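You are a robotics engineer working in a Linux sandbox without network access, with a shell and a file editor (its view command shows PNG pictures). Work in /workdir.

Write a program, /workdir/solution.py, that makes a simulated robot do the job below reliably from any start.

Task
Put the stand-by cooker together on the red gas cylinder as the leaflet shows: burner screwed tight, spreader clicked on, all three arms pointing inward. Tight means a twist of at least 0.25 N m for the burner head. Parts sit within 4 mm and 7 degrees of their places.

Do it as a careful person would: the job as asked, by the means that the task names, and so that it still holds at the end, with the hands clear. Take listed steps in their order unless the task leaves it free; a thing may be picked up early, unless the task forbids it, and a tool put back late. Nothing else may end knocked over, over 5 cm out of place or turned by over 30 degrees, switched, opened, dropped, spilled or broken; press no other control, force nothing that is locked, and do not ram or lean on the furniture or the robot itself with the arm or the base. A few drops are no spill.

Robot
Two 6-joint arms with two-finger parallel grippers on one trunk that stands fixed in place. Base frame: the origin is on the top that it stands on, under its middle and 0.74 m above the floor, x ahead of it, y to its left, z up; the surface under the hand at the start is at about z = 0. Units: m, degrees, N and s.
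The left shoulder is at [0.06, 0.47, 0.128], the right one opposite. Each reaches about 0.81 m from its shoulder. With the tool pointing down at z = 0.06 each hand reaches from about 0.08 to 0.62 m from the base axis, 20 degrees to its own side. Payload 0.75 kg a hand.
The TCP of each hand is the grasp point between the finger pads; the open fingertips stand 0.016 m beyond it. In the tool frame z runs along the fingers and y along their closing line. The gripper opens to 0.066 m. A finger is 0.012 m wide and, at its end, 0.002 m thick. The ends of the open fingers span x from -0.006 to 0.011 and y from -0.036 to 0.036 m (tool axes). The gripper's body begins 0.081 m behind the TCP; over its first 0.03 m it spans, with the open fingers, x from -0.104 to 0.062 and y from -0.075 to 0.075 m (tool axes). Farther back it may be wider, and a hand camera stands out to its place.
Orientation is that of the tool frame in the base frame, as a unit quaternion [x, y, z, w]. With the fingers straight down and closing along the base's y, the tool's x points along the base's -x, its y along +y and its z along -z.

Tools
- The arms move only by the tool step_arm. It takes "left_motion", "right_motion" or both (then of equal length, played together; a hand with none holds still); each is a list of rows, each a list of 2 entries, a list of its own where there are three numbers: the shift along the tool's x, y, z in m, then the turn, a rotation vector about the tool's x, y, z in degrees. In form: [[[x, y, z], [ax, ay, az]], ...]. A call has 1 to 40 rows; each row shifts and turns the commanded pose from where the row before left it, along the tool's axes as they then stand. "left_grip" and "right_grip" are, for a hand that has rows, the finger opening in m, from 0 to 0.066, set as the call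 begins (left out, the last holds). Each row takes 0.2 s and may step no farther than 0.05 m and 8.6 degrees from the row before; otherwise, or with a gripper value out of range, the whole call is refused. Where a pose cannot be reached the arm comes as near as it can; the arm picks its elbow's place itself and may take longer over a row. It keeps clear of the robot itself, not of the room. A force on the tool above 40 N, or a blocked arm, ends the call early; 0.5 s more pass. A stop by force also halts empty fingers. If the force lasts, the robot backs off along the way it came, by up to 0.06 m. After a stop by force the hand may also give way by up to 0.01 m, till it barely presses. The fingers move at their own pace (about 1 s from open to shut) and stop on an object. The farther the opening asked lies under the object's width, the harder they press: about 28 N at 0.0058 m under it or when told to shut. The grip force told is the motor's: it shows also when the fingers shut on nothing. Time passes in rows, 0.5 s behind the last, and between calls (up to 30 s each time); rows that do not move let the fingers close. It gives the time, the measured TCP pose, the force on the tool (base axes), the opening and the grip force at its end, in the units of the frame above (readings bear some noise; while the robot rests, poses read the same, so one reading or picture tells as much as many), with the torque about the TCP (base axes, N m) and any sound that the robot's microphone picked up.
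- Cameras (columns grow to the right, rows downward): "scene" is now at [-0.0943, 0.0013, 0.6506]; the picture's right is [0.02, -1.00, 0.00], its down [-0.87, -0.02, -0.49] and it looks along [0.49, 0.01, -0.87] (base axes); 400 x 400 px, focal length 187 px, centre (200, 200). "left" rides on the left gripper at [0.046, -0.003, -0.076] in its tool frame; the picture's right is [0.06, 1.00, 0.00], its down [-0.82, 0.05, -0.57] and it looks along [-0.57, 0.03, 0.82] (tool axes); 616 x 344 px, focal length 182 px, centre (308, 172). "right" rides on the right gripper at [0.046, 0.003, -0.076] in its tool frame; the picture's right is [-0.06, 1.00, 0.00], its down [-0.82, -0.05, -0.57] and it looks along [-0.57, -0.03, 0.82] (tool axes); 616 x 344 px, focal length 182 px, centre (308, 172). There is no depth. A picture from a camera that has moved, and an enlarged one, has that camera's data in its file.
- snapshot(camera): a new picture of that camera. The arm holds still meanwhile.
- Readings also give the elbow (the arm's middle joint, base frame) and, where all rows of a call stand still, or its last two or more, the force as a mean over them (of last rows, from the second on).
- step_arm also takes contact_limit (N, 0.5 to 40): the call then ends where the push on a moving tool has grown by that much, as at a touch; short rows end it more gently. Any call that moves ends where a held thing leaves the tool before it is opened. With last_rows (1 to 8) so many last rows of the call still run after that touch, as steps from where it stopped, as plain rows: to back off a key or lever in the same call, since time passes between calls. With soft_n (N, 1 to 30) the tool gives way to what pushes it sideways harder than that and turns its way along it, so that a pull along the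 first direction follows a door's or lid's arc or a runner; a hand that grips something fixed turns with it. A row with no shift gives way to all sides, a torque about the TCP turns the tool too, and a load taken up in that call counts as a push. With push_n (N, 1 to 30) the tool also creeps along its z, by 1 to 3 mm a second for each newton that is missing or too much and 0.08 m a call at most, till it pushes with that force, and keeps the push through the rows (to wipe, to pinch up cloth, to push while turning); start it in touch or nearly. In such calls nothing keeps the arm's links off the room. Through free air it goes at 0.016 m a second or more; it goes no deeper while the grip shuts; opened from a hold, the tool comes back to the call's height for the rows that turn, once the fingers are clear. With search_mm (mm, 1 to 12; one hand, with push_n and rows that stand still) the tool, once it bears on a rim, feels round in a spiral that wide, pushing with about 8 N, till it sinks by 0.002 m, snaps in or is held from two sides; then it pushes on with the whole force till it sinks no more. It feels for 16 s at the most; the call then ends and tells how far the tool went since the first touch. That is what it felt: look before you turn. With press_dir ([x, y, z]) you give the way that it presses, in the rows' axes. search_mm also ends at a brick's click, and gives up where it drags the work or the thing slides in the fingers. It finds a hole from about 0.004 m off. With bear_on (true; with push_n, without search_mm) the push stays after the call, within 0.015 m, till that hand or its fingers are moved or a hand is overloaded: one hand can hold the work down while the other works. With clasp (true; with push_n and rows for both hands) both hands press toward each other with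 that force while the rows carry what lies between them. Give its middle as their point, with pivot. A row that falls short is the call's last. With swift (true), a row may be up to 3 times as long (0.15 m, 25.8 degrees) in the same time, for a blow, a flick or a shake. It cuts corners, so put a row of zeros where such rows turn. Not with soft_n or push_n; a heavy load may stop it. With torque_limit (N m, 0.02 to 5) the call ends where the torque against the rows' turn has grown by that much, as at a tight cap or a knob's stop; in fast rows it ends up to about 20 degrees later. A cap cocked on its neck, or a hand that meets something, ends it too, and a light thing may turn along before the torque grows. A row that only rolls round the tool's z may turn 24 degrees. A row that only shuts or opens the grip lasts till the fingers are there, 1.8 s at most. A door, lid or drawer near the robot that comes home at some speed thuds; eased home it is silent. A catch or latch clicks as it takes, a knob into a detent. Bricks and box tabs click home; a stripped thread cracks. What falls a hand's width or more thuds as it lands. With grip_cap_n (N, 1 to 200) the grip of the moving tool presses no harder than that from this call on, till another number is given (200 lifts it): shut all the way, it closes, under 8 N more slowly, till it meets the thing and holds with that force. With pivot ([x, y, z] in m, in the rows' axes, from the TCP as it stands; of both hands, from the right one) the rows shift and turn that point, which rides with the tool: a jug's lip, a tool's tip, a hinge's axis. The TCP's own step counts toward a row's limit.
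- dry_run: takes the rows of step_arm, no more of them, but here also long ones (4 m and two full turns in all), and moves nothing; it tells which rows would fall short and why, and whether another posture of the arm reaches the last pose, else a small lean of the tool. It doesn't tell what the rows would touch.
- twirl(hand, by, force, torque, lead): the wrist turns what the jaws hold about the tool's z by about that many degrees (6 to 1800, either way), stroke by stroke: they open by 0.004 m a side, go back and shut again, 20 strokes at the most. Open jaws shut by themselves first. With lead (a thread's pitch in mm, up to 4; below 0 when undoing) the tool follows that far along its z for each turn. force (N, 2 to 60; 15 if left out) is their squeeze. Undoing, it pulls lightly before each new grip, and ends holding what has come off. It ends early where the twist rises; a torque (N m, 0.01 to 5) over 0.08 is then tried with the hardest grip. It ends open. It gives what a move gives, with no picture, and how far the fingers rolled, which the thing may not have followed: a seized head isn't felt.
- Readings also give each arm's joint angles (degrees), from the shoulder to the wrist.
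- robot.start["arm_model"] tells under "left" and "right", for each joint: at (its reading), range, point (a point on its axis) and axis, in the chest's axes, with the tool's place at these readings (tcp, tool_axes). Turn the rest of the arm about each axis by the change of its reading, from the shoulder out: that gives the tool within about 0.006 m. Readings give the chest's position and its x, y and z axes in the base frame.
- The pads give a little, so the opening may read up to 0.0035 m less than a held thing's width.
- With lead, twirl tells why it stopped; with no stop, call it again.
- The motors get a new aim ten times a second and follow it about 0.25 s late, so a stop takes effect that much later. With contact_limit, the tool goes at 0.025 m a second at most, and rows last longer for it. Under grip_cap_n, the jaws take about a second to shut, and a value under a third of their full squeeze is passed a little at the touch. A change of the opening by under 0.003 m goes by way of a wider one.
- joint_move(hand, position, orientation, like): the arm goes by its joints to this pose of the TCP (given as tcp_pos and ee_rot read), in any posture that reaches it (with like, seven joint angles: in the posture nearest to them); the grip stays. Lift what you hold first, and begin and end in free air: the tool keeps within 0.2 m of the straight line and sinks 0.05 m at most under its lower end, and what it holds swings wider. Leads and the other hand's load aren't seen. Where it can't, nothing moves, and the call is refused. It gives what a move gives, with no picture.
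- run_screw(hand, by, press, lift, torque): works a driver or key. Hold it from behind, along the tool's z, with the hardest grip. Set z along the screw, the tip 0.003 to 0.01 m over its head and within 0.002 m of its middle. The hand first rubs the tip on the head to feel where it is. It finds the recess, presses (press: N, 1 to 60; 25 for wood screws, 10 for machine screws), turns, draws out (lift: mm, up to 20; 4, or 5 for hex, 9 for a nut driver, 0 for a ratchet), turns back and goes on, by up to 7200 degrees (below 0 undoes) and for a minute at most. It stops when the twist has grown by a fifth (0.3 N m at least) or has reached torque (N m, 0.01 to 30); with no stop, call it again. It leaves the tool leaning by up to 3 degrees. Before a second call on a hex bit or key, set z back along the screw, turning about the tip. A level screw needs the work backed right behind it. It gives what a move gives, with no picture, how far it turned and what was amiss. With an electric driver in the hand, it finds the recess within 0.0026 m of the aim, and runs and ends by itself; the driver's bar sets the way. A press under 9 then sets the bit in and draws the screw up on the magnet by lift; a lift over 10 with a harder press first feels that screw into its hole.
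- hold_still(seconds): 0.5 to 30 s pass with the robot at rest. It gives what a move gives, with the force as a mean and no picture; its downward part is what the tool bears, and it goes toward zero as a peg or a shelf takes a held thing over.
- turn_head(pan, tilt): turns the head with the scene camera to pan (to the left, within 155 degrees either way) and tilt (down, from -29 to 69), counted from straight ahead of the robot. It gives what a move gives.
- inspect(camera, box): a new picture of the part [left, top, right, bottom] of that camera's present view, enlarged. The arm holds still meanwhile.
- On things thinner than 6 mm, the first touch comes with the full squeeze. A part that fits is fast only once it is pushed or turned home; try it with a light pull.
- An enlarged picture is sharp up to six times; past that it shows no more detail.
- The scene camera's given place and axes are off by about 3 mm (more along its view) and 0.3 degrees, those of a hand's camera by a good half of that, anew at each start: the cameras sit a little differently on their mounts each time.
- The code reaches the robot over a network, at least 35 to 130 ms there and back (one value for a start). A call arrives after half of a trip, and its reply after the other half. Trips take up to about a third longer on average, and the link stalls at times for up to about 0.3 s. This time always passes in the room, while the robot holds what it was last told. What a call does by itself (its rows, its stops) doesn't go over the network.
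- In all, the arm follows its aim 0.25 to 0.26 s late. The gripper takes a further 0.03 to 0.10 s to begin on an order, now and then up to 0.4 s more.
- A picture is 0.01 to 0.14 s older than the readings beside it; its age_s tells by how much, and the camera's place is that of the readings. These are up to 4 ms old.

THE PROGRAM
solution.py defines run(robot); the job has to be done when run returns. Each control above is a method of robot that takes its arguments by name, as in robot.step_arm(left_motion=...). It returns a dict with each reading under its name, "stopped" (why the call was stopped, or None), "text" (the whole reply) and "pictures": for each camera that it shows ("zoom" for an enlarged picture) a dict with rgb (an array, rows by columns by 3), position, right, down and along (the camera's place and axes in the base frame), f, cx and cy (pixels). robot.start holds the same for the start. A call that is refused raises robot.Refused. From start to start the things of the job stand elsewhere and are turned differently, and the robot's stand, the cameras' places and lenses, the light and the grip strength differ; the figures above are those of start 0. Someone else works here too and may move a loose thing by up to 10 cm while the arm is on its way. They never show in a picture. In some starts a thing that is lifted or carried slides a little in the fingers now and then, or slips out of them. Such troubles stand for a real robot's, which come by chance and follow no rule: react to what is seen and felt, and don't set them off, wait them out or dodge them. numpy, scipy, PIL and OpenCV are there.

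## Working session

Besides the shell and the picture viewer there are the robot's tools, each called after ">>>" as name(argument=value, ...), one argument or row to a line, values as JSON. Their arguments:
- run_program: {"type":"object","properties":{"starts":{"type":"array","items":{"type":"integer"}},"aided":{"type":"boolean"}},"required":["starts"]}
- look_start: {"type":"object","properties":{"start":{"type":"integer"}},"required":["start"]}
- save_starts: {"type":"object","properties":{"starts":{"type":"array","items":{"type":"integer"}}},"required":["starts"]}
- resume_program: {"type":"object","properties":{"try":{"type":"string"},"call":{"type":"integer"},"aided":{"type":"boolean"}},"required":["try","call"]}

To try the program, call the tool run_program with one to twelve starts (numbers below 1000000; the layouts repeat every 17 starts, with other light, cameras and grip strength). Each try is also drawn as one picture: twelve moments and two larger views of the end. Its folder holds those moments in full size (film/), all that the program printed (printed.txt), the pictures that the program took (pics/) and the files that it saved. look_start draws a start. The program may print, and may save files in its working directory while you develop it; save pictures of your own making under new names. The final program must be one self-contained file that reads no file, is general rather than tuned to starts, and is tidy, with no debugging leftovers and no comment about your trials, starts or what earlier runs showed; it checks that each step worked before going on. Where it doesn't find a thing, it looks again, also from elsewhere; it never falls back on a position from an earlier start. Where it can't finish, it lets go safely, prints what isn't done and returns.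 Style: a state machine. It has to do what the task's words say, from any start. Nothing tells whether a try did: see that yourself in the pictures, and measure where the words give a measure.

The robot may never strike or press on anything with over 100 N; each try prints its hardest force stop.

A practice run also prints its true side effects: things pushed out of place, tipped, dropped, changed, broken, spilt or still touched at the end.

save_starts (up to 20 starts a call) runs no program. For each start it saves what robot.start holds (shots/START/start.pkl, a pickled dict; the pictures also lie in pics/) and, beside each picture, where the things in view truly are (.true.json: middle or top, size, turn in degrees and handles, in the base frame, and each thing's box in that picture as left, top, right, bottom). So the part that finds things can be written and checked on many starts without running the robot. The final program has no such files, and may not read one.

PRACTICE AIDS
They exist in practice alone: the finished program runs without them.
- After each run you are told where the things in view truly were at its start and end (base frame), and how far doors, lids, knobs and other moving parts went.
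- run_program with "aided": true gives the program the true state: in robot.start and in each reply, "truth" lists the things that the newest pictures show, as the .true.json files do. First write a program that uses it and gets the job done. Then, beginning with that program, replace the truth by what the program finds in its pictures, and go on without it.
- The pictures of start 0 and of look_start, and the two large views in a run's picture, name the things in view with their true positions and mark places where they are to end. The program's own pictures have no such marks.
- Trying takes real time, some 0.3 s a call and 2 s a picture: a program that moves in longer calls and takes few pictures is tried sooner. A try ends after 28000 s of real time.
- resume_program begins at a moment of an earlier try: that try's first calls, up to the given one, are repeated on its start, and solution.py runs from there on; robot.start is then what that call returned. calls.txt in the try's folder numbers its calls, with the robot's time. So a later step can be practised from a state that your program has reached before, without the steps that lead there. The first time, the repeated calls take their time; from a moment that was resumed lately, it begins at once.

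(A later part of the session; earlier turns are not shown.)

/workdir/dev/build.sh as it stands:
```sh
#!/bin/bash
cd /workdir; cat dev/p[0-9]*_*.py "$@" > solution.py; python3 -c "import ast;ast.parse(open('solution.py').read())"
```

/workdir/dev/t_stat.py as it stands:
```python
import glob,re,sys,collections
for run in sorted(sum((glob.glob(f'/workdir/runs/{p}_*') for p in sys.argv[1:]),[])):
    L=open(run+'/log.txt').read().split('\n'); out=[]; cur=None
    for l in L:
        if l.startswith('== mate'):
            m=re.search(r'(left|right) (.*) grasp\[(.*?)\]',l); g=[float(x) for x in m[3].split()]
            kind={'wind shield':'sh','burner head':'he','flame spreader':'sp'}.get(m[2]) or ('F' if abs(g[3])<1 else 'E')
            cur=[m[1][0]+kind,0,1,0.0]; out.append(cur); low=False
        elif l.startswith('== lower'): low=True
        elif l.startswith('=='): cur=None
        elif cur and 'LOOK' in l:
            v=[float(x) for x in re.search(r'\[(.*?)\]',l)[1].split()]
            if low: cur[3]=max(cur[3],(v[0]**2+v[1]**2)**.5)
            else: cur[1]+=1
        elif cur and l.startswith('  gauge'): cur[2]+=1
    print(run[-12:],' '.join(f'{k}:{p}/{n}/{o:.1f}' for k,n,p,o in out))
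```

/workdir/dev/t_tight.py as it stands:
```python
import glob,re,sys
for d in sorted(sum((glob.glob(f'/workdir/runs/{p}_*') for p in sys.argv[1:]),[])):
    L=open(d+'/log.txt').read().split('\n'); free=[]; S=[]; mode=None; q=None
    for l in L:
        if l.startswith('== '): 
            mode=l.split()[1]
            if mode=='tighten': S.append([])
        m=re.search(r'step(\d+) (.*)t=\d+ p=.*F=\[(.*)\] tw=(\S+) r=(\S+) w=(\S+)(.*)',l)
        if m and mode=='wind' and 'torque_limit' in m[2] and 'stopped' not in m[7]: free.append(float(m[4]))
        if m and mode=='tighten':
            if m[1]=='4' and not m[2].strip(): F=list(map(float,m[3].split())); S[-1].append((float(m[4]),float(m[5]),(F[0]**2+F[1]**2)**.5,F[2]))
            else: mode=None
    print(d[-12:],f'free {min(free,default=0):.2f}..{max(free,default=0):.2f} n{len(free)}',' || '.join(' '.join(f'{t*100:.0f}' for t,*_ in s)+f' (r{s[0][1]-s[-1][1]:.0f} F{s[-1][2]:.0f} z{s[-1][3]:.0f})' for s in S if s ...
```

```bash
cd /workdir; dev/build.sh dev/xlog.py && wc -l solution.py; mkdir -p dev/old/r039 && cp dev/p*.py dev/xlog.py dev/old/r039/; cat dev/xlog.py; df -h /workdir | tail -1
```

```text
2352 solution.py


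# ======== dev logging (not part of the final program)
import pickle, time, traceback, functools
np.set_printoptions(precision=1, suppress=True, linewidth=200)
LOG = None
JOB = [None]
NCALL = [0]
def log(*a):
    global LOG
    if LOG is None: LOG = open('log.txt', 'w')
    print(*a, file=LOG, flush=True)
def v6(T): return np.r_[T[:3, 3] / MM, rotvec(T) / DEG]
NV = [0]
def show(view, bodies, name=''):
    im = cv2.resize(view.rgb, None, fx=1.3, fy=1.3, interpolation=cv2.INTER_CUBIC)
    for i, b in enumerate(bodies):
        rows = view.outline(b, [*bodies, view.carrier])
        for p in view.marks(b.world, rows)[0]:
            q = p * 1.3 - 0.5
            if np.abs(q).max() < 1e4: cv2.circle(im, (int(q[0] * 16), int(q[1] * 16)), 13, [(0, 255, 0), (0, 255, 255), (255, 0, 255), (255, 255, 0)][i % 4], -1, cv2.LINE_AA, 4)
    NV[0] += 1
    cv2.imwrite(f'v{NV[0]:03d}_{name.replace(" ", "")}.jpg', im[..., ::-1], [cv2.IMWRITE_JPEG_QUALITY, 85])
    return f'v{NV[0]:03d}'
def snap(view, name):
    sc = JOB[0].scene
    tag = show(view, [t for t in sc.things if t.located or t.parent is not None and t.parent.parent is None and not isinstance(t.parent, Thing)], name)
    pickle.dump(dict(rgb=cv2.imencode('.png', view.rgb)[1], f=view.f, c=view.centre, carrier=view.carrier.world, mount=view.mount, width=JOB[0].hand.value('width'),
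                     things=[(t.world, t.located, sc.things.index(t.parent) if t.parent in sc.things else None if t.parent is None else 'hand') for t in sc.things],
                     grasp=JOB[0].move and JOB[0].move.grasp), open(f'{tag}.pkl', 'wb'))
    return tag
def patch(cls, name):
    def deco(f):
        old = getattr(cls, name)
        @functools.wraps(old)
        def new(self, *a, **k): return f(old, self, *a, **k)
        setattr(cls, name, new)
    return deco
class Counting:
    def __init__(self, robot): self._r = robot
    def __getattr__(self, n):
        f = getattr(self._r, n)
        if n in ('start', 'Refused') or not callable(f): return f
        def g(**k):
            NCALL[0] += 1
            r = f(**k)
            if 'truth' in r:
                for t in r['truth']: TRUTH[t['name']] = t
            return r
        return g
TRUTH = {}
@patch(Hand, 'call')
def _(old, h, control, **k):
    r = old(h, control, **k)
    extra = [l for l in h.reply['text'].split('\n') if 'heard' in l or 'push' in l or 'felt' in l]
    opts = {a: b for a, b in k.items() if a in ('contact_limit', 'torque_limit', 'push_n') or 'grip' in a}
    log(f"      #{NCALL[0]} {h.name[0]} {control[:4]}{len(k.get(h.name + '_motion', []))} {opts or ''} t={h.reply['t']:.0f} p={h.pose[:3, 3] / MM} F={np.array(h.value('ft_force'))} tw={h.twist:.2f} r={h.joints[5]:.1f} w={h.value('width') / MM:.1f} {(r or '')[:200]} {extra or ''}")
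    return r
@patch(Hand, 'glide')
def _(old, h, route, *a, **k):
    q0 = h.joints; r = old(h, route, *a, **k)
    f = lambda v: ' '.join(f'{x:.2f}' for x in v)
    last = route[-2] if len(route) > 1 else q0
    log(f"        J {h.name[0]} {int(bool(r))} {int(bool(JOB[0].scene.held))} q {f(h.joints)} went {f(route[-1] - last)} lag {f(h.linkage.inverse(h.aim) - h.joints)} err {f(h.joints - route[-1])} mm {(h.pose - h.pose_at(route[-1]))[:3, 3] / MM}")
    return r
@patch(Hand, 'dip')
def _(old, h, point, depth):
    q0, p0, s = h.joints, apply(h.pose, point), h.slopes(point)[1]; old(h, point, depth); d = apply(h.pose, point) - p0
    f = lambda v: ' '.join(f'{x:.2f}' for x in v)
    log(f"        DIP {h.name[0]} asked {depth / MM:.1f} got {-d[2] / MM:.1f} aside {(d - s / s[2] * d[2])[:2] / MM} dq {f(h.joints - q0)} lag {f(h.linkage.inverse(h.aim) - h.joints)}")
@patch(Job, 'align')
def _(old, job, spot):
    log('  ALIGN', np.array(spot) / MM); old(job, spot)
for _n in 'survey calibrate search choose pick lift lay carry mate lower click release check screw wind tighten press finish recover give_up'.split():
    if hasattr(Job, _n):
        @patch(Job, _n)
        def _(old, job, *a, n=_n):
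            m = job.move
            log(f"== {n} #{NCALL[0]} t={max(h.reply['t'] for h in job.hands):.0f} real={time.time() - T0[0]:.0f}" + (f" {m.hand.name} {m.part.name} grasp{v6(m.grasp)} place{m.place is not None and v6(m.place)}" if n in ('pick', 'mate', 'press') else ''))
            try: return old(job, *a)
            except Exception as e:
                log('!!', n, repr(e) if isinstance(e, Setback) else traceback.format_exc()); raise
@patch(Scene, 'spot')
def _(old, sc, thing, camera, views):
    r = old(sc, thing, camera, views); log('  spot', thing.name, r, v6(thing.world)); return r
_sweep = sweep
def sweep(view, shape, poses, shifts, step, *a, **k):
    t = time.time(); r = _sweep(view, shape, poses, shifts, step, *a, **k)
    log(f'     sweep {len(poses)}x{len(shifts)} {time.time() - t:.1f}s', [(round(float(m), 2), (b.T[:3, 3] / MM).round().tolist()) for m, b in r[:3]]); LASTVIEW[0] = view
    return r
LASTVIEW = [None]
_orient = orient
def orient(view, body, *a, **k):
    T = view.carrier.T; r = _orient(view, body, *a, **k); log('   orient', round(r, 2), v6(inv(T) @ view.carrier.T), show(view, [body, view.carrier], 'orient')); return r
@patch(Hand, 'calibrate')
def _(old, h, looks, body):
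    r = old(h, looks, body); log('  calibrated', h.name, round(r, 1), h.trim, 'mount', v6(h.mount @ inv(h.read_mount))); return r
@patch(Scene, 'sight')
def _(old, sc, hand, thing, *a, **k):
    T = thing.world
    try: return old(sc, hand, thing, *a, **k)
    finally: log('  sight', thing.name, v6(thing.world), 'moved', (thing.world - T)[:3, 3] / MM, snap(LASTVIEW[0], 'sight_' + thing.name))
@patch(Scene, 'refine')
def _(old, sc, views, doubts, *a, **k):
    before = [t.T for t in doubts]; r = old(sc, views, doubts, *a, **k)
    log('  refine', [f'{t.name[:4]} {v6(inv(B) @ t.T)}' for t, B in zip(doubts, before)], ' '.join(f'{t.name.split()[-1][:2]}{m * 100:.0f}' for t, m in r.items() if m), snap(views[-1], 'refine')); return r
LIKES = []
@patch(View, 'likeness')
def _(old, v, *a, **k):
    r = old(v, *a, **k); LIKES.append(r); return r
@patch(Scene, 'seek')
def _(old, sc, *a, **k):
    LIKES.clear(); r = old(sc, *a, **k)
    if r != LIKES[0]: log('  JUMP', a[1].name, 'stay', round(LIKES[0], 2), 'to', round(r, 2))
    return r
@patch(Scene, 'gauge')
def _(old, sc, view, part, grasp):
    T = part.T @ grasp; r = old(sc, view, part, grasp); log('  gauge', round(r, 2), v6(T), '->', v6(part.T @ grasp), snap(view, 'gauge')); return r
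@patch(Scene, 'fathom')
def _(old, sc, view, part, place):
    r = old(sc, view, part, place); log('  fathom', round(r, 2), v6(inv(place) @ part.T), snap(view, 'fathom')); return r
@patch(Scene, 'hoisted')
def _(old, sc, view, height):
    r = old(sc, view, height); log('  hoisted', r); return r
@patch(Scene, 'sheathed')
def _(old, sc, view, arm):
    r = old(sc, view, arm); log('  sheathed', r); return r
@patch(Scene, 'swivel')
def _(old, sc, view):
    T = sc.cylinder.T; old(sc, view); d = v6(inv(T) @ sc.cylinder.T)
    if abs(d[5]) > 0.01: log('  SWIVEL', d)
@patch(Scene, 'recall')
def _(old, sc, part, camera):
    r = old(sc, part, camera); log('  recall', part.name, r); return r
@patch(Job, 'look')
def _(old, job):
    r = old(job); log('  LOOK', r / MM, 'tilt', v6(inv(job.scene.cylinder.world @ job.move.place) @ job.move.part.world)[3:]); return r
T0 = [0]
def run(robot):
    robot = Counting(robot)
    if 'RESUME' in globals():
        robot.start = dict(robot.start, pictures={c: robot.snapshot(camera=c)['pictures'][c] for c in ('left', 'right')})
        if 'arm_model' not in robot.start: robot.start['arm_model'] = pickle.load(open('/workdir/shots/15/start.pkl', 'rb'))['arm_model']
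    T0[0] = time.time(); JOB[0] = job = Job(robot)
    for name in globals().get('RESUME', lambda t: ())(robot.start['t']):
        part = getattr(job.scene, name); part.parent = job.scene.cylinder; part.expect(shift(z=part.seat), part.play); job.scene.mounted.append(part)
        job.scene.tight |= name == 'head'
    try: job.run()
    except Exception: log(traceback.format_exc()); print('CRASH', traceback.format_exc()[-300:])
    finally: log('END', job.undone, dict(job.setbacks), f'real={time.time() - T0[0]:.0f} calls={NCALL[0]}')
/dev/vda        252G  8.3G   73G  11% /
```

>>> run_program(
  starts=[312,313,314,315,316,317,318,319,320,321,322,326],
  aided=false,
)

```text
start 312: the program ran to its end; ended at 987 s after 587 calls; force stops 0; side effects: none; picture: runs/039_start312/film.png
truly, at the start (base frame, m): small gas cylinder middle [0.292, -0.039, 0.089], turned -86.0 degrees; wind shield middle [0.154, 0.159, 0.017], turned 157.0 degrees; pot support arm middle [0.307, -0.205, 0.073], turned -93.0 degrees; pot support arm middle [0.362, -0.208, 0.073], turned -93.0 degrees; pot support arm middle [0.417, -0.21, 0.073], turned -93.0 degrees; burner head middle [0.444, -0.009, 0.032], turned 33.0 degrees; flame spreader middle [0.361, 0.142, 0.014], turned -13.0 degrees; arm holder middle [0.362, -0.212, 0.026], turned -93.0 degrees; burner board middle [0.369, 0.157, 0.011], turned -91.0 degrees; fresh quail egg middle [0.25, -0.355, 0.023], turned 139.0 degrees; fresh quail egg middle [0.2, -0.355, 0.023], turned 127.0 degrees; fresh quail egg middle [0.25, -0.405, 0.023], turned -177.0 degrees; fresh quail egg middle [0.2, -0.405, 0.023], turned 49.0 degrees; upper egg tier middle [0.395, -0.395, 0.01], turned -90.0 degrees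; pulp egg holder middle [0.225, -0.405, 0.007], turned -90.0 degrees; fresh quail egg middle [0.25, -0.455, 0.023], turned -147.0 degrees
truly, at the end (base frame, m): small gas cylinder middle [0.292, -0.039, 0.089], turned -86.0 degrees; wind shield middle [0.293, -0.04, 0.175], turned -82.0 degrees; pot support arm middle [0.347, -0.036, 0.185], turned 4.0 degrees; pot support arm middle [0.262, 0.006, 0.185], turned 124.0 degrees; pot support arm middle [0.268, -0.088, 0.185], turned -116.0 degrees; burner head middle [0.292, -0.039, 0.192], turned 24.0 degrees; flame spreader middle [0.293, -0.04, 0.224], turned 18.0 degrees; fresh quail egg middle [0.2, -0.455, 0.023], turned 5.0 degrees; fresh quail egg middle [0.25, -0.455, 0.023], turned -147.0 degrees; fresh quail egg middle [0.2, -0.405, 0.023], turned 49.0 degrees; fresh quail egg middle [0.25, -0.405, 0.023], turned -177.0 degrees; fresh quail egg middle [0.2, -0.355, 0.023], turned 127.0 degrees; fresh quail egg middle [0.25, -0.355, 0.023], turned 139.0 degrees; pulp egg holder middle [0.225, -0.405, 0.007], turned -90.0 degrees; egg rack base middle [0.29, -0.61, 0.016], turned -90.0 degrees; washing tray middle [0.373, 0.455, 0.02], turned -90.0 degrees
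pick: the wind shield is not where it was
lift: the pot support arm slid in the fingers
The cooker is put together.

start 313: the program ran to its end; ended at 827 s after 415 calls; force stops 0; side effects: none; picture: runs/039_start313/film.png
truly, at the start (base frame, m): small gas cylinder middle [0.266, 0.075, 0.089], turned -81.0 degrees; wind shield middle [0.229, 0.256, 0.017], turned -91.0 degrees; pot support arm middle [0.23, -0.12, 0.073], turned -74.0 degrees; pot support arm middle [0.283, -0.105, 0.073], turned -74.0 degrees; pot support arm middle [0.336, -0.091, 0.073], turned -74.0 degrees; burner head middle [0.437, 0.112, 0.032], turned 77.0 degrees; flame spreader middle [0.343, 0.281, 0.014], turned 171.0 degrees; arm holder middle [0.284, -0.11, 0.026], turned -74.0 degrees; burner board middle [0.403, 0.288, 0.011], turned -95.0 degrees; fresh quail egg middle [0.25, -0.255, 0.023], turned 139.0 degrees; fresh quail egg middle [0.2, -0.255, 0.023], turned 127.0 degrees; fresh quail egg middle [0.25, -0.305, 0.023], turned -177.0 degrees; fresh quail egg middle [0.2, -0.305, 0.023], turned 49.0 degrees; pulp egg holder middle [0.225, -0.305, 0.007], turned -90.0 degrees; stand-by cooker leaflet middle [0.602, 0.03, 0.133], turned -92.0 degrees; upper egg tier middle [0.395, -0.295, 0.01], turned -90.0 degrees
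truly, at the end (base frame, m): small gas cylinder middle [0.265, 0.075, 0.089], turned -81.0 degrees; wind shield middle [0.265, 0.074, 0.175], turned -55.0 degrees; pot support arm middle [0.319, 0.083, 0.185], turned 9.0 degrees; pot support arm middle [0.246, 0.025, 0.185], turned -111.0 degrees; pot support arm middle [0.232, 0.118, 0.185], turned 129.0 degrees; burner head middle [0.265, 0.075, 0.192], turned 53.0 degrees; flame spreader middle [0.265, 0.075, 0.223], turned -140.0 degrees; fresh quail egg middle [0.2, -0.355, 0.023], turned 5.0 degrees; fresh quail egg middle [0.25, -0.355, 0.023], turned -147.0 degrees; egg rack base middle [0.29, -0.51, 0.016], turned -90.0 degrees; fresh quail egg middle [0.2, -0.305, 0.023], turned 49.0 degrees; fresh quail egg middle [0.25, -0.305, 0.023], turned -177.0 degrees; napkin middle [0.371, 0.456, 0.017], its own corners [[0.444, 0.546, 0.005], [0.281, 0.554, 0.005], [0.278, 0.359, 0.005], [0.47, 0.359, 0.031]], 43% lying open; pulp egg holder middle [0.225, -0.305, 0.007], turned -90.0 degrees; fresh quail egg middle [0.2, -0.255, 0.023], turned 127.0 degrees; fresh quail egg middle [0.25, -0.255, 0.023], turned 139.0 degrees
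The cooker is put together.

start 314: the program ran to its end; ended at 801 s after 409 calls; force stops 0; side effects: none; picture: runs/039_start314/film.png
truly, at the start (base frame, m): small gas cylinder middle [0.299, -0.016, 0.089], turned -81.0 degrees; wind shield middle [0.199, 0.175, 0.017], turned -67.0 degrees; pot support arm middle [0.291, -0.186, 0.073], turned -106.0 degrees; pot support arm middle [0.343, -0.201, 0.073], turned -106.0 degrees; pot support arm middle [0.396, -0.217, 0.073], turned -106.0 degrees; burner head middle [0.48, 0.029, 0.032], turned 50.0 degrees; flame spreader middle [0.435, 0.16, 0.014], turned -23.0 degrees; arm holder middle [0.342, -0.205, 0.026], turned -106.0 degrees; fresh quail egg middle [0.3, -0.355, 0.023], turned 139.0 degrees; fresh quail egg middle [0.25, -0.355, 0.023], turned 127.0 degrees; fresh quail egg middle [0.3, -0.405, 0.023], turned -177.0 degrees; fresh quail egg middle [0.25, -0.405, 0.023], turned 49.0 degrees; burner board middle [0.441, 0.155, 0.011], turned -87.0 degrees; pulp egg holder middle [0.275, -0.405, 0.007], turned -90.0 degrees; fresh quail egg middle [0.3, -0.455, 0.023], turned -147.0 degrees; fresh quail egg middle [0.25, -0.455, 0.023], turned 5.0 degrees
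truly, at the end (base frame, m): small gas cylinder middle [0.298, -0.017, 0.089], turned -83.0 degrees; wind shield middle [0.299, -0.017, 0.175], turned -147.0 degrees; pot support arm middle [0.353, -0.01, 0.185], turned 7.0 degrees; pot support arm middle [0.277, -0.067, 0.185], turned -113.0 degrees; pot support arm middle [0.266, 0.027, 0.185], turned 128.0 degrees; burner head middle [0.298, -0.017, 0.192], turned 12.0 degrees; flame spreader middle [0.298, -0.017, 0.223], turned -87.0 degrees; fresh quail egg middle [0.25, -0.455, 0.023], turned 5.0 degrees; fresh quail egg middle [0.25, -0.405, 0.023], turned 49.0 degrees; fresh quail egg middle [0.3, -0.455, 0.023], turned -147.0 degrees; fresh quail egg middle [0.3, -0.405, 0.023], turned -177.0 degrees; fresh quail egg middle [0.25, -0.355, 0.023], turned 127.0 degrees; fresh quail egg middle [0.3, -0.355, 0.023], turned 139.0 degrees; pulp egg holder middle [0.275, -0.405, 0.007], turned -90.0 degrees; egg rack base middle [0.34, -0.61, 0.016], turned -90.0 degrees; washing tray middle [0.423, 0.455, 0.02], turned -90.0 degrees
The cooker is put together.

start 315: the program ran to its end; ended at 915 s after 414 calls; force stops 0; side effects: none; picture: runs/039_start315/film.png
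truly, at the start (base frame, m): small gas cylinder middle [0.304, 0.026, 0.089], turned -98.0 degrees; wind shield middle [0.185, 0.26, 0.017], turned 3.0 degrees; pot support arm middle [0.343, -0.166, 0.073], turned -99.0 degrees; pot support arm middle [0.398, -0.175, 0.073], turned -99.0 degrees; pot support arm middle [0.452, -0.183, 0.073], turned -99.0 degrees; burner head middle [0.542, 0.218, 0.032], turned -15.0 degrees; flame spreader middle [0.355, 0.2, 0.014], turned 137.0 degrees; arm holder middle [0.397, -0.179, 0.026], turned -99.0 degrees; fresh quail egg middle [0.3, -0.305, 0.023], turned 139.0 degrees; fresh quail egg middle [0.25, -0.305, 0.023], turned 127.0 degrees; fresh quail egg middle [0.3, -0.355, 0.023], turned -177.0 degrees; fresh quail egg middle [0.25, -0.355, 0.023], turned 49.0 degrees; burner board middle [0.404, 0.226, 0.011], turned -97.0 degrees; pulp egg holder middle [0.275, -0.355, 0.007], turned -90.0 degrees; fresh quail egg middle [0.3, -0.405, 0.023], turned -147.0 degrees; upper egg tier middle [0.445, -0.345, 0.01], turned -90.0 degrees
truly, at the end (base frame, m): small gas cylinder middle [0.302, 0.026, 0.089], turned -99.0 degrees; wind shield middle [0.302, 0.026, 0.175], turned -103.0 degrees; pot support arm middle [0.356, 0.018, 0.185], turned -9.0 degrees; pot support arm middle [0.269, -0.016, 0.185], turned -129.0 degrees; pot support arm middle [0.282, 0.077, 0.185], turned 111.0 degrees; burner head middle [0.302, 0.026, 0.192], turned -30.0 degrees; flame spreader middle [0.302, 0.026, 0.223], turned -162.0 degrees; fresh quail egg middle [0.25, -0.405, 0.023], turned 5.0 degrees; fresh quail egg middle [0.3, -0.405, 0.023], turned -147.0 degrees; fresh quail egg middle [0.25, -0.355, 0.023], turned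 49.0 degrees; fresh quail egg middle [0.3, -0.355, 0.023], turned -177.0 degrees; fresh quail egg middle [0.25, -0.305, 0.023], turned 127.0 degrees; pulp egg holder middle [0.275, -0.355, 0.007], turned -90.0 degrees; fresh quail egg middle [0.3, -0.305, 0.023], turned 139.0 degrees; egg rack base middle [0.34, -0.56, 0.016], turned -90.0 degrees; napkin middle [0.421, 0.406, 0.017], its own corners [[0.494, 0.496, 0.005], [0.331, 0.504, 0.005], [0.328, 0.309, 0.005], [0.52, 0.309, 0.031]], 43% lying open
pick: the burner head is not where it was
lay: the burner head has to be taken anew
The cooker is put together.

start 316: the program ran to its end; ended at 839 s after 414 calls; force stops 0; side effects: none; picture: runs/039_start316/film.png
truly, at the start (base frame, m): small gas cylinder middle [0.315, 0.174, 0.089], turned -98.0 degrees; wind shield middle [0.223, 0.402, 0.017], turned -100.0 degrees; pot support arm middle [0.287, -0.024, 0.073], turned -81.0 degrees; pot support arm middle [0.341, -0.015, 0.073], turned -81.0 degrees; pot support arm middle [0.395, -0.007, 0.073], turned -81.0 degrees; burner head middle [0.475, 0.12, 0.032], turned -13.0 degrees; flame spreader middle [0.473, 0.206, 0.006], turned 104.0 degrees; egg rack base middle [0.34, -0.41, 0.016], turned -90.0 degrees; burner board middle [0.43, 0.352, 0.011], turned -90.0 degrees; fresh quail egg middle [0.3, -0.255, 0.023], turned -147.0 degrees; fresh quail egg middle [0.25, -0.255, 0.023], turned 5.0 degrees; arm holder middle [0.342, -0.02, 0.026], turned -81.0 degrees; fresh quail egg middle [0.3, -0.205, 0.023], turned -177.0 degrees; fresh quail egg middle [0.25, -0.205, 0.023], turned 49.0 degrees; pulp egg holder middle [0.275, -0.205, 0.007], turned -90.0 degrees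; boiling rack leaflet middle [0.659, -0.41, 0.133], turned -90.0 degrees
truly, at the end (base frame, m): small gas cylinder middle [0.315, 0.174, 0.089], turned -99.0 degrees; wind shield middle [0.316, 0.174, 0.175], turned 161.0 degrees; pot support arm middle [0.368, 0.166, 0.185], turned -9.0 degrees; pot support arm middle [0.295, 0.225, 0.185], turned 111.0 degrees; pot support arm middle [0.281, 0.132, 0.185], turned -129.0 degrees; burner head middle [0.315, 0.174, 0.192], turned 6.0 degrees; flame spreader middle [0.315, 0.174, 0.223], turned 180.0 degrees; egg rack base middle [0.34, -0.41, 0.016], turned -90.0 degrees; fresh quail egg middle [0.25, -0.255, 0.023], turned 5.0 degrees; fresh quail egg middle [0.3, -0.255, 0.023], turned -147.0 degrees; napkin middle [0.421, 0.556, 0.017], its own corners [[0.494, 0.646, 0.005], [0.332, 0.653, 0.005], [0.328, 0.458, 0.005], [0.52, 0.459, 0.031]], 43% lying open; fresh quail egg middle [0.25, -0.205, 0.023], turned 49.0 degrees; fresh quail egg middle [0.3, -0.205, 0.023], turned -177.0 degrees; burner board middle [0.43, 0.352, 0.011], turned -90.0 degrees; pulp egg holder middle [0.275, -0.205, 0.007], turned -90.0 degrees; fresh quail egg middle [0.25, -0.155, 0.023], turned 127.0 degrees
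pick: the flame spreader is not where it was
The cooker is put together.

start 317: the program ran to its end; ended at 948 s after 518 calls; force stops 0; side effects: none; picture: runs/039_start317/film.png
truly, at the start (base frame, m): small gas cylinder middle [0.299, 0.106, 0.089], turned -89.0 degrees; wind shield middle [0.187, 0.292, 0.017], turned -147.0 degrees; pot support arm middle [0.255, -0.118, 0.073], turned -92.0 degrees; pot support arm middle [0.31, -0.119, 0.073], turned -92.0 degrees; pot support arm middle [0.365, -0.121, 0.073], turned -92.0 degrees; burner head middle [0.451, -0.05, 0.032], turned 121.0 degrees; flame spreader middle [0.448, 0.128, 0.006], turned -14.0 degrees; arm holder middle [0.31, -0.124, 0.026], turned -92.0 degrees; fresh quail egg middle [0.3, -0.255, 0.023], turned 139.0 degrees; fresh quail egg middle [0.25, -0.255, 0.023], turned 127.0 degrees; burner board middle [0.43, 0.252, 0.011], turned -90.0 degrees; fresh quail egg middle [0.25, -0.305, 0.023], turned 49.0 degrees; fresh quail egg middle [0.3, -0.305, 0.023], turned -177.0 degrees; pulp egg holder middle [0.275, -0.305, 0.007], turned -90.0 degrees; fresh quail egg middle [0.25, -0.355, 0.023], turned 5.0 degrees; fresh quail egg middle [0.3, -0.355, 0.023], turned -147.0 degrees
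truly, at the end (base frame, m): small gas cylinder middle [0.291, 0.107, 0.089], turned -96.0 degrees; wind shield middle [0.291, 0.107, 0.175], turned 9.0 degrees; pot support arm middle [0.27, 0.157, 0.185], turned 114.0 degrees; pot support arm middle [0.345, 0.101, 0.185], turned -6.0 degrees; pot support arm middle [0.259, 0.063, 0.185], turned -126.0 degrees; burner head middle [0.291, 0.107, 0.192], turned 150.0 degrees; flame spreader middle [0.291, 0.107, 0.223], turned 29.0 degrees; fresh quail egg middle [0.25, -0.355, 0.023], turned 5.0 degrees; fresh quail egg middle [0.3, -0.355, 0.023], turned -147.0 degrees; fresh quail egg middle [0.25, -0.305, 0.023], turned 49.0 degrees; egg rack base middle [0.34, -0.51, 0.016], turned -90.0 degrees; fresh quail egg middle [0.3, -0.305, 0.023], turned -177.0 degrees; pulp egg holder middle [0.275, -0.305, 0.007], turned -90.0 degrees; fresh quail egg middle [0.25, -0.255, 0.023], turned 127.0 degrees; fresh quail egg middle [0.3, -0.255, 0.023], turned 139.0 degrees; napkin middle [0.421, 0.456, 0.017], its own corners [[0.494, 0.546, 0.005], [0.331, 0.554, 0.005], [0.328, 0.359, 0.005], [0.52, 0.359, 0.031]], 43% lying open
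lift: the pot support arm slid in the fingers
The cooker is put together.

start 318: the program ran to its end; ended at 773 s after 377 calls; force stops 0; side effects: none; picture: runs/039_start318/film.png
truly, at the start (base frame, m): small gas cylinder middle [0.248, 0.035, 0.089], turned -103.0 degrees; wind shield middle [0.142, 0.235, 0.017], turned 13.0 degrees; pot support arm middle [0.207, -0.154, 0.073], turned -80.0 degrees; pot support arm middle [0.261, -0.145, 0.073], turned -80.0 degrees; pot support arm middle [0.315, -0.136, 0.073], turned -80.0 degrees; burner head middle [0.413, -0.122, 0.032], turned 138.0 degrees; flame spreader middle [0.381, 0.254, 0.012], turned 96.0 degrees; burner board middle [0.348, 0.21, 0.011], turned -98.0 degrees; arm holder middle [0.262, -0.149, 0.026], turned -80.0 degrees; stand-by cooker leaflet middle [0.586, 0.062, 0.133], turned -90.0 degrees; fresh quail egg middle [0.25, -0.305, 0.023], turned 139.0 degrees; fresh quail egg middle [0.2, -0.305, 0.023], turned 127.0 degrees; fresh quail egg middle [0.25, -0.355, 0.023], turned -177.0 degrees; fresh quail egg middle [0.2, -0.355, 0.023], turned 49.0 degrees; napkin middle [0.371, 0.406, 0.017], its own corners [[0.444, 0.496, 0.005], [0.282, 0.503, 0.005], [0.278, 0.308, 0.005], [0.47, 0.309, 0.031]], 43% lying open; pulp egg holder middle [0.225, -0.355, 0.007], turned -90.0 degrees
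truly, at the end (base frame, m): small gas cylinder middle [0.247, 0.033, 0.089], turned -103.0 degrees; wind shield middle [0.247, 0.033, 0.175], turned -126.0 degrees; pot support arm middle [0.3, 0.021, 0.185], turned -13.0 degrees; pot support arm middle [0.21, -0.006, 0.185], turned -133.0 degrees; pot support arm middle [0.231, 0.085, 0.185], turned 107.0 degrees; burner head middle [0.247, 0.033, 0.192], turned 69.0 degrees; flame spreader middle [0.247, 0.033, 0.223], turned -78.0 degrees; fresh quail egg middle [0.2, -0.405, 0.023], turned 5.0 degrees; fresh quail egg middle [0.25, -0.405, 0.023], turned -147.0 degrees; fresh quail egg middle [0.2, -0.355, 0.023], turned 49.0 degrees; fresh quail egg middle [0.25, -0.355, 0.023], turned -177.0 degrees; fresh quail egg middle [0.2, -0.305, 0.023], turned 127.0 degrees; pulp egg holder middle [0.225, -0.355, 0.007], turned -90.0 degrees; fresh quail egg middle [0.25, -0.305, 0.023], turned 139.0 degrees; egg rack base middle [0.29, -0.56, 0.016], turned -90.0 degrees; napkin middle [0.371, 0.406, 0.017], its own corners [[0.444, 0.496, 0.005], [0.282, 0.503, 0.005], [0.278, 0.308, 0.005], [0.47, 0.309, 0.031]], 43% lying open
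The cooker is put together.

start 319: the program ran to its end; ended at 1052 s after 638 calls; force stops 0; side effects: none; picture: runs/039_start319/film.png
truly, at the start (base frame, m): small gas cylinder middle [0.342, 0.11, 0.089], turned -90.0 degrees; wind shield middle [0.127, 0.121, 0.017], turned -46.0 degrees; pot support arm middle [0.302, -0.09, 0.073], turned -83.0 degrees; pot support arm middle [0.357, -0.083, 0.073], turned -83.0 degrees; pot support arm middle [0.411, -0.076, 0.073], turned -83.0 degrees; burner head middle [0.482, 0.224, 0.032], turned -95.0 degrees; flame spreader middle [0.346, 0.309, 0.014], turned 13.0 degrees; arm holder middle [0.357, -0.087, 0.026], turned -83.0 degrees; fresh quail egg middle [0.25, -0.205, 0.023], turned 127.0 degrees; fresh quail egg middle [0.3, -0.205, 0.023], turned 139.0 degrees; fresh quail egg middle [0.25, -0.255, 0.023], turned 49.0 degrees; fresh quail egg middle [0.3, -0.255, 0.023], turned -177.0 degrees; pulp egg holder middle [0.275, -0.255, 0.007], turned -90.0 degrees; burner board middle [0.408, 0.323, 0.011], turned -109.0 degrees; fresh quail egg middle [0.25, -0.305, 0.023], turned 5.0 degrees; fresh quail egg middle [0.3, -0.305, 0.023], turned -147.0 degrees
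truly, at the end (base frame, m): small gas cylinder middle [0.341, 0.109, 0.089], turned -91.0 degrees; wind shield middle [0.342, 0.109, 0.175], turned -124.0 degrees; pot support arm middle [0.395, 0.109, 0.185], turned -1.0 degrees; pot support arm middle [0.314, 0.062, 0.185], turned -121.0 degrees; pot support arm middle [0.314, 0.157, 0.185], turned 119.0 degrees; burner head middle [0.341, 0.109, 0.192], turned 150.0 degrees; flame spreader middle [0.341, 0.109, 0.223], turned 53.0 degrees; fresh quail egg middle [0.25, -0.305, 0.023], turned 5.0 degrees; egg rack base middle [0.34, -0.46, 0.016], turned -90.0 degrees; fresh quail egg middle [0.3, -0.305, 0.023], turned -147.0 degrees; fresh quail egg middle [0.25, -0.255, 0.023], turned 49.0 degrees; fresh quail egg middle [0.3, -0.255, 0.023], turned -177.0 degrees; napkin middle [0.421, 0.506, 0.017], its own corners [[0.494, 0.596, 0.005], [0.332, 0.603, 0.005], [0.328, 0.408, 0.005], [0.52, 0.409, 0.031]], 43% lying open; pulp egg holder middle [0.275, -0.255, 0.007], turned -90.0 degrees; fresh quail egg middle [0.25, -0.205, 0.023], turned 127.0 degrees; fresh quail egg middle [0.3, -0.205, 0.023], turned 139.0 degrees
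The cooker is put together.

start 320: the program ran to its end; ended at 793 s after 417 calls; force stops 0; side effects: none; picture: runs/039_start320/film.png
truly, at the start (base frame, m): small gas cylinder middle [0.313, 0.033, 0.089], turned -78.0 degrees; wind shield middle [0.092, 0.25, 0.017], turned 168.0 degrees; pot support arm middle [0.255, -0.169, 0.073], turned -94.0 degrees; pot support arm middle [0.31, -0.173, 0.073], turned -94.0 degrees; pot support arm middle [0.365, -0.177, 0.073], turned -94.0 degrees; burner head middle [0.147, 0.062, 0.032], turned -46.0 degrees; flame spreader middle [0.364, 0.256, 0.014], turned 102.0 degrees; arm holder middle [0.31, -0.177, 0.026], turned -94.0 degrees; burner board middle [0.381, 0.219, 0.011], turned -82.0 degrees; fresh quail egg middle [0.25, -0.305, 0.023], turned 139.0 degrees; fresh quail egg middle [0.2, -0.305, 0.023], turned 127.0 degrees; fresh quail egg middle [0.25, -0.355, 0.023], turned -177.0 degrees; fresh quail egg middle [0.2, -0.355, 0.023], turned 49.0 degrees; upper egg tier middle [0.395, -0.345, 0.01], turned -90.0 degrees; pulp egg holder middle [0.225, -0.355, 0.007], turned -90.0 degrees; fresh quail egg middle [0.25, -0.405, 0.023], turned -147.0 degrees
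truly, at the end (base frame, m): small gas cylinder middle [0.31, 0.036, 0.089], turned -83.0 degrees; wind shield middle [0.31, 0.035, 0.175], turned 61.0 degrees; pot support arm middle [0.363, 0.042, 0.185], turned 7.0 degrees; pot support arm middle [0.288, -0.014, 0.185], turned -113.0 degrees; pot support arm middle [0.277, 0.079, 0.185], turned 127.0 degrees; burner head middle [0.31, 0.036, 0.192], turned -132.0 degrees; flame spreader middle [0.31, 0.036, 0.223], turned 177.0 degrees; fresh quail egg middle [0.2, -0.405, 0.023], turned 5.0 degrees; fresh quail egg middle [0.25, -0.405, 0.023], turned -147.0 degrees; fresh quail egg middle [0.2, -0.355, 0.023], turned 49.0 degrees; fresh quail egg middle [0.25, -0.355, 0.023], turned -177.0 degrees; fresh quail egg middle [0.2, -0.305, 0.023], turned 127.0 degrees; pulp egg holder middle [0.225, -0.355, 0.007], turned -90.0 degrees; egg rack base middle [0.29, -0.56, 0.016], turned -90.0 degrees; fresh quail egg middle [0.25, -0.305, 0.023], turned 139.0 degrees; napkin middle [0.371, 0.406, 0.017], its own corners [[0.444, 0.496, 0.005], [0.282, 0.503, 0.005], [0.278, 0.308, 0.005], [0.47, 0.309, 0.031]], 43% lying open
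The cooker is put together.

start 321: the program ran to its end; ended at 777 s after 375 calls; force stops 0; side effects: none; picture: runs/039_start321/film.png
truly, at the start (base frame, m): small gas cylinder middle [0.227, 0.068, 0.089], turned -91.0 degrees; wind shield middle [0.102, 0.261, 0.017], turned -86.0 degrees; pot support arm middle [0.122, -0.119, 0.073], turned -89.0 degrees; pot support arm middle [0.177, -0.118, 0.073], turned -89.0 degrees; pot support arm middle [0.232, -0.117, 0.073], turned -89.0 degrees; burner head middle [0.375, 0.171, 0.032], turned 52.0 degrees; flame spreader middle [0.277, 0.246, 0.014], turned 105.0 degrees; burner board middle [0.344, 0.231, 0.011], turned -87.0 degrees; arm holder middle [0.177, -0.122, 0.026], turned -89.0 degrees; stand-by cooker leaflet middle [0.537, 0.095, 0.133], turned -90.0 degrees; fresh quail egg middle [0.2, -0.255, 0.023], turned 139.0 degrees; fresh quail egg middle [0.15, -0.255, 0.023], turned 127.0 degrees; fresh quail egg middle [0.2, -0.305, 0.023], turned -177.0 degrees; upper egg tier middle [0.345, -0.295, 0.01], turned -90.0 degrees; fresh quail egg middle [0.15, -0.305, 0.023], turned 49.0 degrees; pulp egg holder middle [0.175, -0.305, 0.007], turned -90.0 degrees
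truly, at the end (base frame, m): small gas cylinder middle [0.226, 0.068, 0.089], turned -90.0 degrees; wind shield middle [0.226, 0.068, 0.175], turned 99.0 degrees; pot support arm middle [0.281, 0.068, 0.185], turned 0.0 degrees; pot support arm middle [0.199, 0.021, 0.185], turned -120.0 degrees; pot support arm middle [0.2, 0.116, 0.185], turned 120.0 degrees; burner head middle [0.226, 0.068, 0.192], turned 28.0 degrees; flame spreader middle [0.226, 0.068, 0.223], turned -176.0 degrees; fresh quail egg middle [0.2, -0.355, 0.023], turned -147.0 degrees; egg rack base middle [0.24, -0.51, 0.016], turned -90.0 degrees; fresh quail egg middle [0.15, -0.355, 0.023], turned 5.0 degrees; napkin middle [0.321, 0.456, 0.017], its own corners [[0.394, 0.546, 0.005], [0.231, 0.554, 0.005], [0.228, 0.359, 0.005], [0.42, 0.359, 0.031]], 43% lying open; fresh quail egg middle [0.2, -0.305, 0.023], turned -177.0 degrees; fresh quail egg middle [0.15, -0.305, 0.023], turned 49.0 degrees; pulp egg holder middle [0.175, -0.305, 0.007], turned -90.0 degrees; washing tray middle [0.323, 0.555, 0.02], turned -90.0 degrees; fresh quail egg middle [0.2, -0.255, 0.023], turned 139.0 degrees
The cooker is put together.

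start 322: the program ran to its end; ended at 773 s after 372 calls; force stops 0; side effects: none; picture: runs/039_start322/film.png
truly, at the start (base frame, m): small gas cylinder middle [0.271, 0.018, 0.089], turned -90.0 degrees; wind shield middle [0.148, 0.206, 0.017], turned 168.0 degrees; pot support arm middle [0.288, -0.179, 0.073], turned -98.0 degrees; pot support arm middle [0.343, -0.187, 0.073], turned -98.0 degrees; pot support arm middle [0.397, -0.195, 0.073], turned -98.0 degrees; burner head middle [0.478, -0.029, 0.032], turned 42.0 degrees; flame spreader middle [0.423, 0.207, 0.014], turned -121.0 degrees; arm holder middle [0.342, -0.191, 0.026], turned -98.0 degrees; fresh quail egg middle [0.3, -0.305, 0.023], turned 139.0 degrees; fresh quail egg middle [0.25, -0.305, 0.023], turned 127.0 degrees; fresh quail egg middle [0.3, -0.355, 0.023], turned -177.0 degrees; burner board middle [0.436, 0.191, 0.011], turned -103.0 degrees; fresh quail egg middle [0.25, -0.355, 0.023], turned 49.0 degrees; pulp egg holder middle [0.275, -0.355, 0.007], turned -90.0 degrees; upper egg tier middle [0.445, -0.345, 0.01], turned -90.0 degrees; fresh quail egg middle [0.3, -0.405, 0.023], turned -147.0 degrees
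truly, at the end (base frame, m): small gas cylinder middle [0.269, 0.019, 0.089], turned -91.0 degrees; wind shield middle [0.27, 0.019, 0.175], turned 73.0 degrees; pot support arm middle [0.323, 0.018, 0.185], turned -1.0 degrees; pot support arm middle [0.243, 0.066, 0.185], turned 119.0 degrees; pot support arm middle [0.241, -0.028, 0.185], turned -121.0 degrees; burner head middle [0.269, 0.019, 0.192], turned 24.0 degrees; flame spreader middle [0.269, 0.019, 0.223], turned -33.0 degrees; fresh quail egg middle [0.25, -0.405, 0.023], turned 5.0 degrees; fresh quail egg middle [0.3, -0.405, 0.023], turned -147.0 degrees; fresh quail egg middle [0.25, -0.355, 0.023], turned 49.0 degrees; fresh quail egg middle [0.3, -0.355, 0.023], turned -177.0 degrees; fresh quail egg middle [0.25, -0.305, 0.023], turned 127.0 degrees; pulp egg holder middle [0.275, -0.355, 0.007], turned -90.0 degrees; fresh quail egg middle [0.3, -0.305, 0.023], turned 139.0 degrees; egg rack base middle [0.34, -0.56, 0.016], turned -90.0 degrees; napkin middle [0.421, 0.406, 0.017], its own corners [[0.494, 0.496, 0.005], [0.332, 0.503, 0.005], [0.328, 0.308, 0.005], [0.52, 0.309, 0.031]], 43% lying open
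The cooker is put together.

start 326: the program ran to its end; ended at 817 s after 416 calls; force stops 0; side effects: none; picture: runs/039_start326/film.png
truly, at the start (base frame, m): small gas cylinder middle [0.327, 0.007, 0.089], turned -90.0 degrees; wind shield middle [0.226, 0.198, 0.017], turned 177.0 degrees; pot support arm middle [0.224, -0.15, 0.073], turned -101.0 degrees; pot support arm middle [0.278, -0.16, 0.073], turned -101.0 degrees; pot support arm middle [0.332, -0.171, 0.073], turned -101.0 degrees; burner head middle [0.49, 0.219, 0.024], turned -25.0 degrees; flame spreader middle [0.388, 0.166, 0.014], turned -98.0 degrees; arm holder middle [0.277, -0.165, 0.026], turned -101.0 degrees; fresh quail egg middle [0.3, -0.355, 0.023], turned 139.0 degrees; burner board middle [0.428, 0.16, 0.011], turned -98.0 degrees; fresh quail egg middle [0.25, -0.355, 0.023], turned 127.0 degrees; fresh quail egg middle [0.3, -0.405, 0.023], turned -177.0 degrees; fresh quail egg middle [0.25, -0.405, 0.023], turned 49.0 degrees; pulp egg holder middle [0.275, -0.405, 0.007], turned -90.0 degrees; upper egg tier middle [0.445, -0.395, 0.01], turned -90.0 degrees; fresh quail egg middle [0.3, -0.455, 0.023], turned -147.0 degrees
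truly, at the end (base frame, m): small gas cylinder middle [0.327, 0.007, 0.089], turned -90.0 degrees; wind shield middle [0.327, 0.008, 0.175], turned 104.0 degrees; pot support arm middle [0.381, 0.007, 0.185], turned 0.0 degrees; pot support arm middle [0.3, -0.04, 0.185], turned -120.0 degrees; pot support arm middle [0.301, 0.054, 0.185], turned 120.0 degrees; burner head middle [0.327, 0.007, 0.192], turned 64.0 degrees; flame spreader middle [0.327, 0.007, 0.223], turned 20.0 degrees; fresh quail egg middle [0.25, -0.455, 0.023], turned 5.0 degrees; fresh quail egg middle [0.25, -0.405, 0.023], turned 49.0 degrees; fresh quail egg middle [0.3, -0.455, 0.023], turned -147.0 degrees; fresh quail egg middle [0.25, -0.355, 0.023], turned 127.0 degrees; fresh quail egg middle [0.3, -0.405, 0.023], turned -177.0 degrees; fresh quail egg middle [0.3, -0.355, 0.023], turned 139.0 degrees; pulp egg holder middle [0.275, -0.405, 0.007], turned -90.0 degrees; egg rack base middle [0.34, -0.61, 0.016], turned -90.0 degrees; washing tray middle [0.422, 0.457, 0.02], turned -90.0 degrees
The cooker is put together.
```

```bash
cd /workdir/dev; grep -E '^!!|^END' ../runs/039_*/log.txt | cut -c1-220; python3 t_tight.py 039 | cut -c1-260; python3 t_stat.py 039 | cut -c1-240
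```

```text
../runs/039_start312/log.txt:!! pick Lost('the wind shield is not where it was')
../runs/039_start312/log.txt:!! lift Setback('the pot support arm slid in the fingers')
../runs/039_start312/log.txt:END [] {'wind shield on the stud': 1, 'arm 3 in its socket': 1} real=1735 calls=587
../runs/039_start313/log.txt:END [] {} real=1569 calls=415
../runs/039_start314/log.txt:END [] {} real=1508 calls=409
../runs/039_start315/log.txt:!! pick Lost('the burner head is not where it was')
../runs/039_start315/log.txt:!! lay Laid('the burner head has to be taken anew')
../runs/039_start315/log.txt:END [] {'burner head on the stud': 2} real=1613 calls=414
../runs/039_start316/log.txt:!! pick Lost('the flame spreader is not where it was')
../runs/039_start316/log.txt:END [] {'flame spreader clicked on': 1} real=1532 calls=414
../runs/039_start317/log.txt:!! lift Setback('the pot support arm slid in the fingers')
../runs/039_start317/log.txt:END [] {'arm 2 in its socket': 1} real=1763 calls=518
../runs/039_start318/log.txt:END [] {} real=1558 calls=377
../runs/039_start319/log.txt:END [] {} real=1849 calls=638
../runs/039_start320/log.txt:END [] {} real=1479 calls=417
../runs/039_start321/log.txt:END [] {} real=1553 calls=375
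../runs/039_start322/log.txt:END [] {} real=1492 calls=372
../runs/039_start326/log.txt:END [] {} real=1510 calls=416
039_start312 free 0.04..0.10 n8 -3 27 42 49 59 (r-5 F1 z1)
039_start313 free 0.04..0.11 n8 -2 31 51 64 (r2 F1 z1)
039_start314 free 0.02..0.08 n8 8 29 54 54 61 (r-5 F7 z1)
039_start315 free 0.00..0.08 n8 9 26 31 42 47 50 58 (r9 F1 z2)
039_start316 free 0.01..0.08 n8 3 31 51 55 (r2 F6 z-1)
039_start317 free 0.01..0.09 n8 0 33 43 52 51 55 63 (r8 F5 z6)
039_start318 free 0.01..0.08 n8 0 31 48 55 (r3 F4 z4)
039_start319 free 0.04..0.08 n8 -5 21 50 44 48 51 58 (r8 F7 z-2)
039_start320 free 0.04..0.09 n8 7 26 36 46 49 56 (r7 F10 z1)
039_start321 free 0.02..0.06 n8 1 27 41 43 55 60 (r6 F4 z-2)
039_start322 free 0.02..0.08 n8 4 30 53 58 (r2 F2 z-0)
039_start326 free -0.04..0.14 n12 14 19 28 35 36 44 47 57 (r12 F11 z5)
039_start312 lsh:1/6/0.4 lhe:8/37/0.5 lsp:1/6/0.0 rF:1/3/0.6 rE:1/2/1.4 rE:1/4/0.3
039_start313 lsh:1/3/0.2 lhe:1/4/0.8 lsp:1/3/0.0 rF:1/3/0.6 lF:1/3/0.6 rE:1/7/0.8 rF:1/6/0.4
039_start314 lsh:1/3/0.9 lhe:1/4/0.9 lsp:2/11/0.0 rE:2/7/0.4 rE:1/4/1.0 rF:1/3/0.3
039_start315 lsh:1/5/1.2 lhe:1/3/0.7 lsp:1/3/0.0 rF:1/3/0.5 rE:1/4/0.9 lE:1/3/0.5 rF:1/2/0.6
039_start316 lsh:1/4/0.4 lhe:1/3/0.5 lsp:2/7/0.0 rF:1/6/0.2 lF:1/3/0.4 lE:1/5/0.8
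039_start317 lsh:1/4/0.9 lhe:1/4/0.4 lsp:1/3/0.0 rF:1/6/0.6 lF:1/4/0.9 rF:2/10/0.7 rE:2/10/0.7
039_start318 lsh:1/3/0.9 rhe:1/3/0.8 lsp:1/3/0.0 rF:1/3/0.8 rE:1/6/1.2 lE:1/3/0.7 rF:1/2/0.4
039_start319 lsh:1/4/0.9 lhe:2/9/1.3 lsp:4/19/0.0 rF:1/4/0.9 lF:1/3/0.8 rE:7/30/1.0 rF:1/3/0.6
039_start320 lsh:2/8/1.6 lhe:1/3/0.9 lsp:1/4/0.0 rE:2/8/0.7 rE:1/6/0.6 rF:1/4/0.4
039_start321 lsh:1/3/0.9 lhe:1/3/0.7 lsp:1/4/0.0 rF:1/4/0.6 lF:1/4/0.8 rE:1/3/0.7 rF:1/2/0.5
039_start322 lsh:1/6/1.1 rhe:1/4/1.0 lsp:1/3/0.0 rF:1/2/0.5 rE:1/3/0.9 rE:2/8/0.8
039_start326 lsh:1/3/1.1 lhe:1/3/0.5 lsp:1/4/0.0 rE:2/9/1.4 rE:1/4/1.0 rF:1/3/0.7
```

```bash
cd /workdir; ls runs/039_start319 | grep -v '^v[0-9]' ; cat runs/039_start319/printed.txt; grep -E '^==' runs/039_start319/log.txt | cut -c1-200 | grep -v wind
```

```text
calls.txt
film
film.png
log.txt
pics
printed.txt
solution.py
The cooker is put together.
== survey #0 t=0 real=0
== calibrate #15 t=9 real=162
== choose #32 t=88 real=315
== lift #40 t=116 real=334
== carry #42 t=119 real=345
== lower #65 t=154 real=398
== release #71 t=160 real=406
== check #73 t=163 real=408
== choose #75 t=163 real=420
== pick #75 t=163 real=420 left burner head grasp[ -0.9   0.   51.9   0.  170.    0. ] place[  0.   0.   0.  -0.  -0. -90.]
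== lift #83 t=182 real=436
== carry #85 t=185 real=442
== mate #89 t=195 real=465 left burner head grasp[ -0.9   0.   51.9   0.  170.    0. ] place[  0.   0.   0.  -0.  -0. -90.]
== lower #138 t=248 real=537
== release #141 t=250 real=542
== check #143 t=254 real=544
== choose #145 t=254 real=555
== screw #145 t=254 real=555
== tighten #188 t=395 real=679
== choose #199 t=408 real=704
== pick #199 t=408 real=704 left flame spreader grasp[  2.    0.   20.5   0.  180.    0. ] place[ 0.  0.  0.  0.  0. 40.]
== lift #208 t=426 real=718
== carry #210 t=430 real=723
== mate #214 t=439 real=741 left flame spreader grasp[  2.    0.   20.5   0.  180.    0. ] place[ 0.  0.  0.  0.  0. 40.]
== click #306 t=536 real=886
== release #307 t=540 real=889
== check #309 t=544 real=891
== choose #311 t=544 real=912
== pick #311 t=544 real=914 right pot support arm grasp[  0.   0.  72.   0. 150.   0.] place[-37.5 -65.    0.    0.    0.   60. ]
== lift #321 t=568 real=938
== carry #327 t=585 real=1004
== mate #331 t=596 real=1039 right pot support arm grasp[  0.   0.  72.   0. 150.   0.] place[-37.5 -65.    0.    0.    0.   60. ]
== lower #349 t=617 real=1075
== release #355 t=623 real=1087
== check #357 t=628 real=1091
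== choose #359 t=628 real=1112
== pick #359 t=628 real=1114 left pot support arm grasp[  0.   0.  60.   0. 180.   0.] place[-37.5  65.    0.    0.    0.  -60. ]
== lift #368 t=656 real=1146
== carry #374 t=670 real=1192
== mate #378 t=683 real=1227 left pot support arm grasp[  0.   0.  60.   0. 180.   0.] place[-37.5  65.    0.    0.    0.  -60. ]
== lower #387 t=694 real=1245
== release #393 t=700 real=1260
== check #395 t=704 real=1264
== choose #397 t=704 real=1283
== pick #397 t=704 real=1284 right pot support arm grasp[ -0.   11.7  59.7  88.   88.  -55. ] place[ 75.   0.   0.   0.   0. 180.]
== lift #406 t=726 real=1304
== carry #412 t=743 real=1373
== mate #416 t=759 real=1429 right pot support arm grasp[ -0.   11.7  59.7  88.   88.  -55. ] place[ 75.   0.   0.   0.   0. 180.]
== lower #576 t=949 real=1709
== release #582 t=955 real=1720
== check #584 t=960 real=1724
== choose #586 t=960 real=1731
== pick #586 t=960 real=1732 right pot support arm grasp[  0.   0.  72.   0. 150.   0.] place[-37.5 -65.    0.    0.    0.   60. ]
== lift #594 t=977 real=1743
== carry #600 t=992 real=1770
== mate #604 t=1004 real=1787 right pot support arm grasp[  0.   0.  72.   0. 150.   0.] place[-37.5 -65.    0.    0.    0.   60. ]
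== lower #618 t=1022 real=1807
== release #627 t=1031 real=1822
== check #629 t=1036 real=1827
== choose #631 t=1036 real=1836
== finish #631 t=1036 real=1836
```

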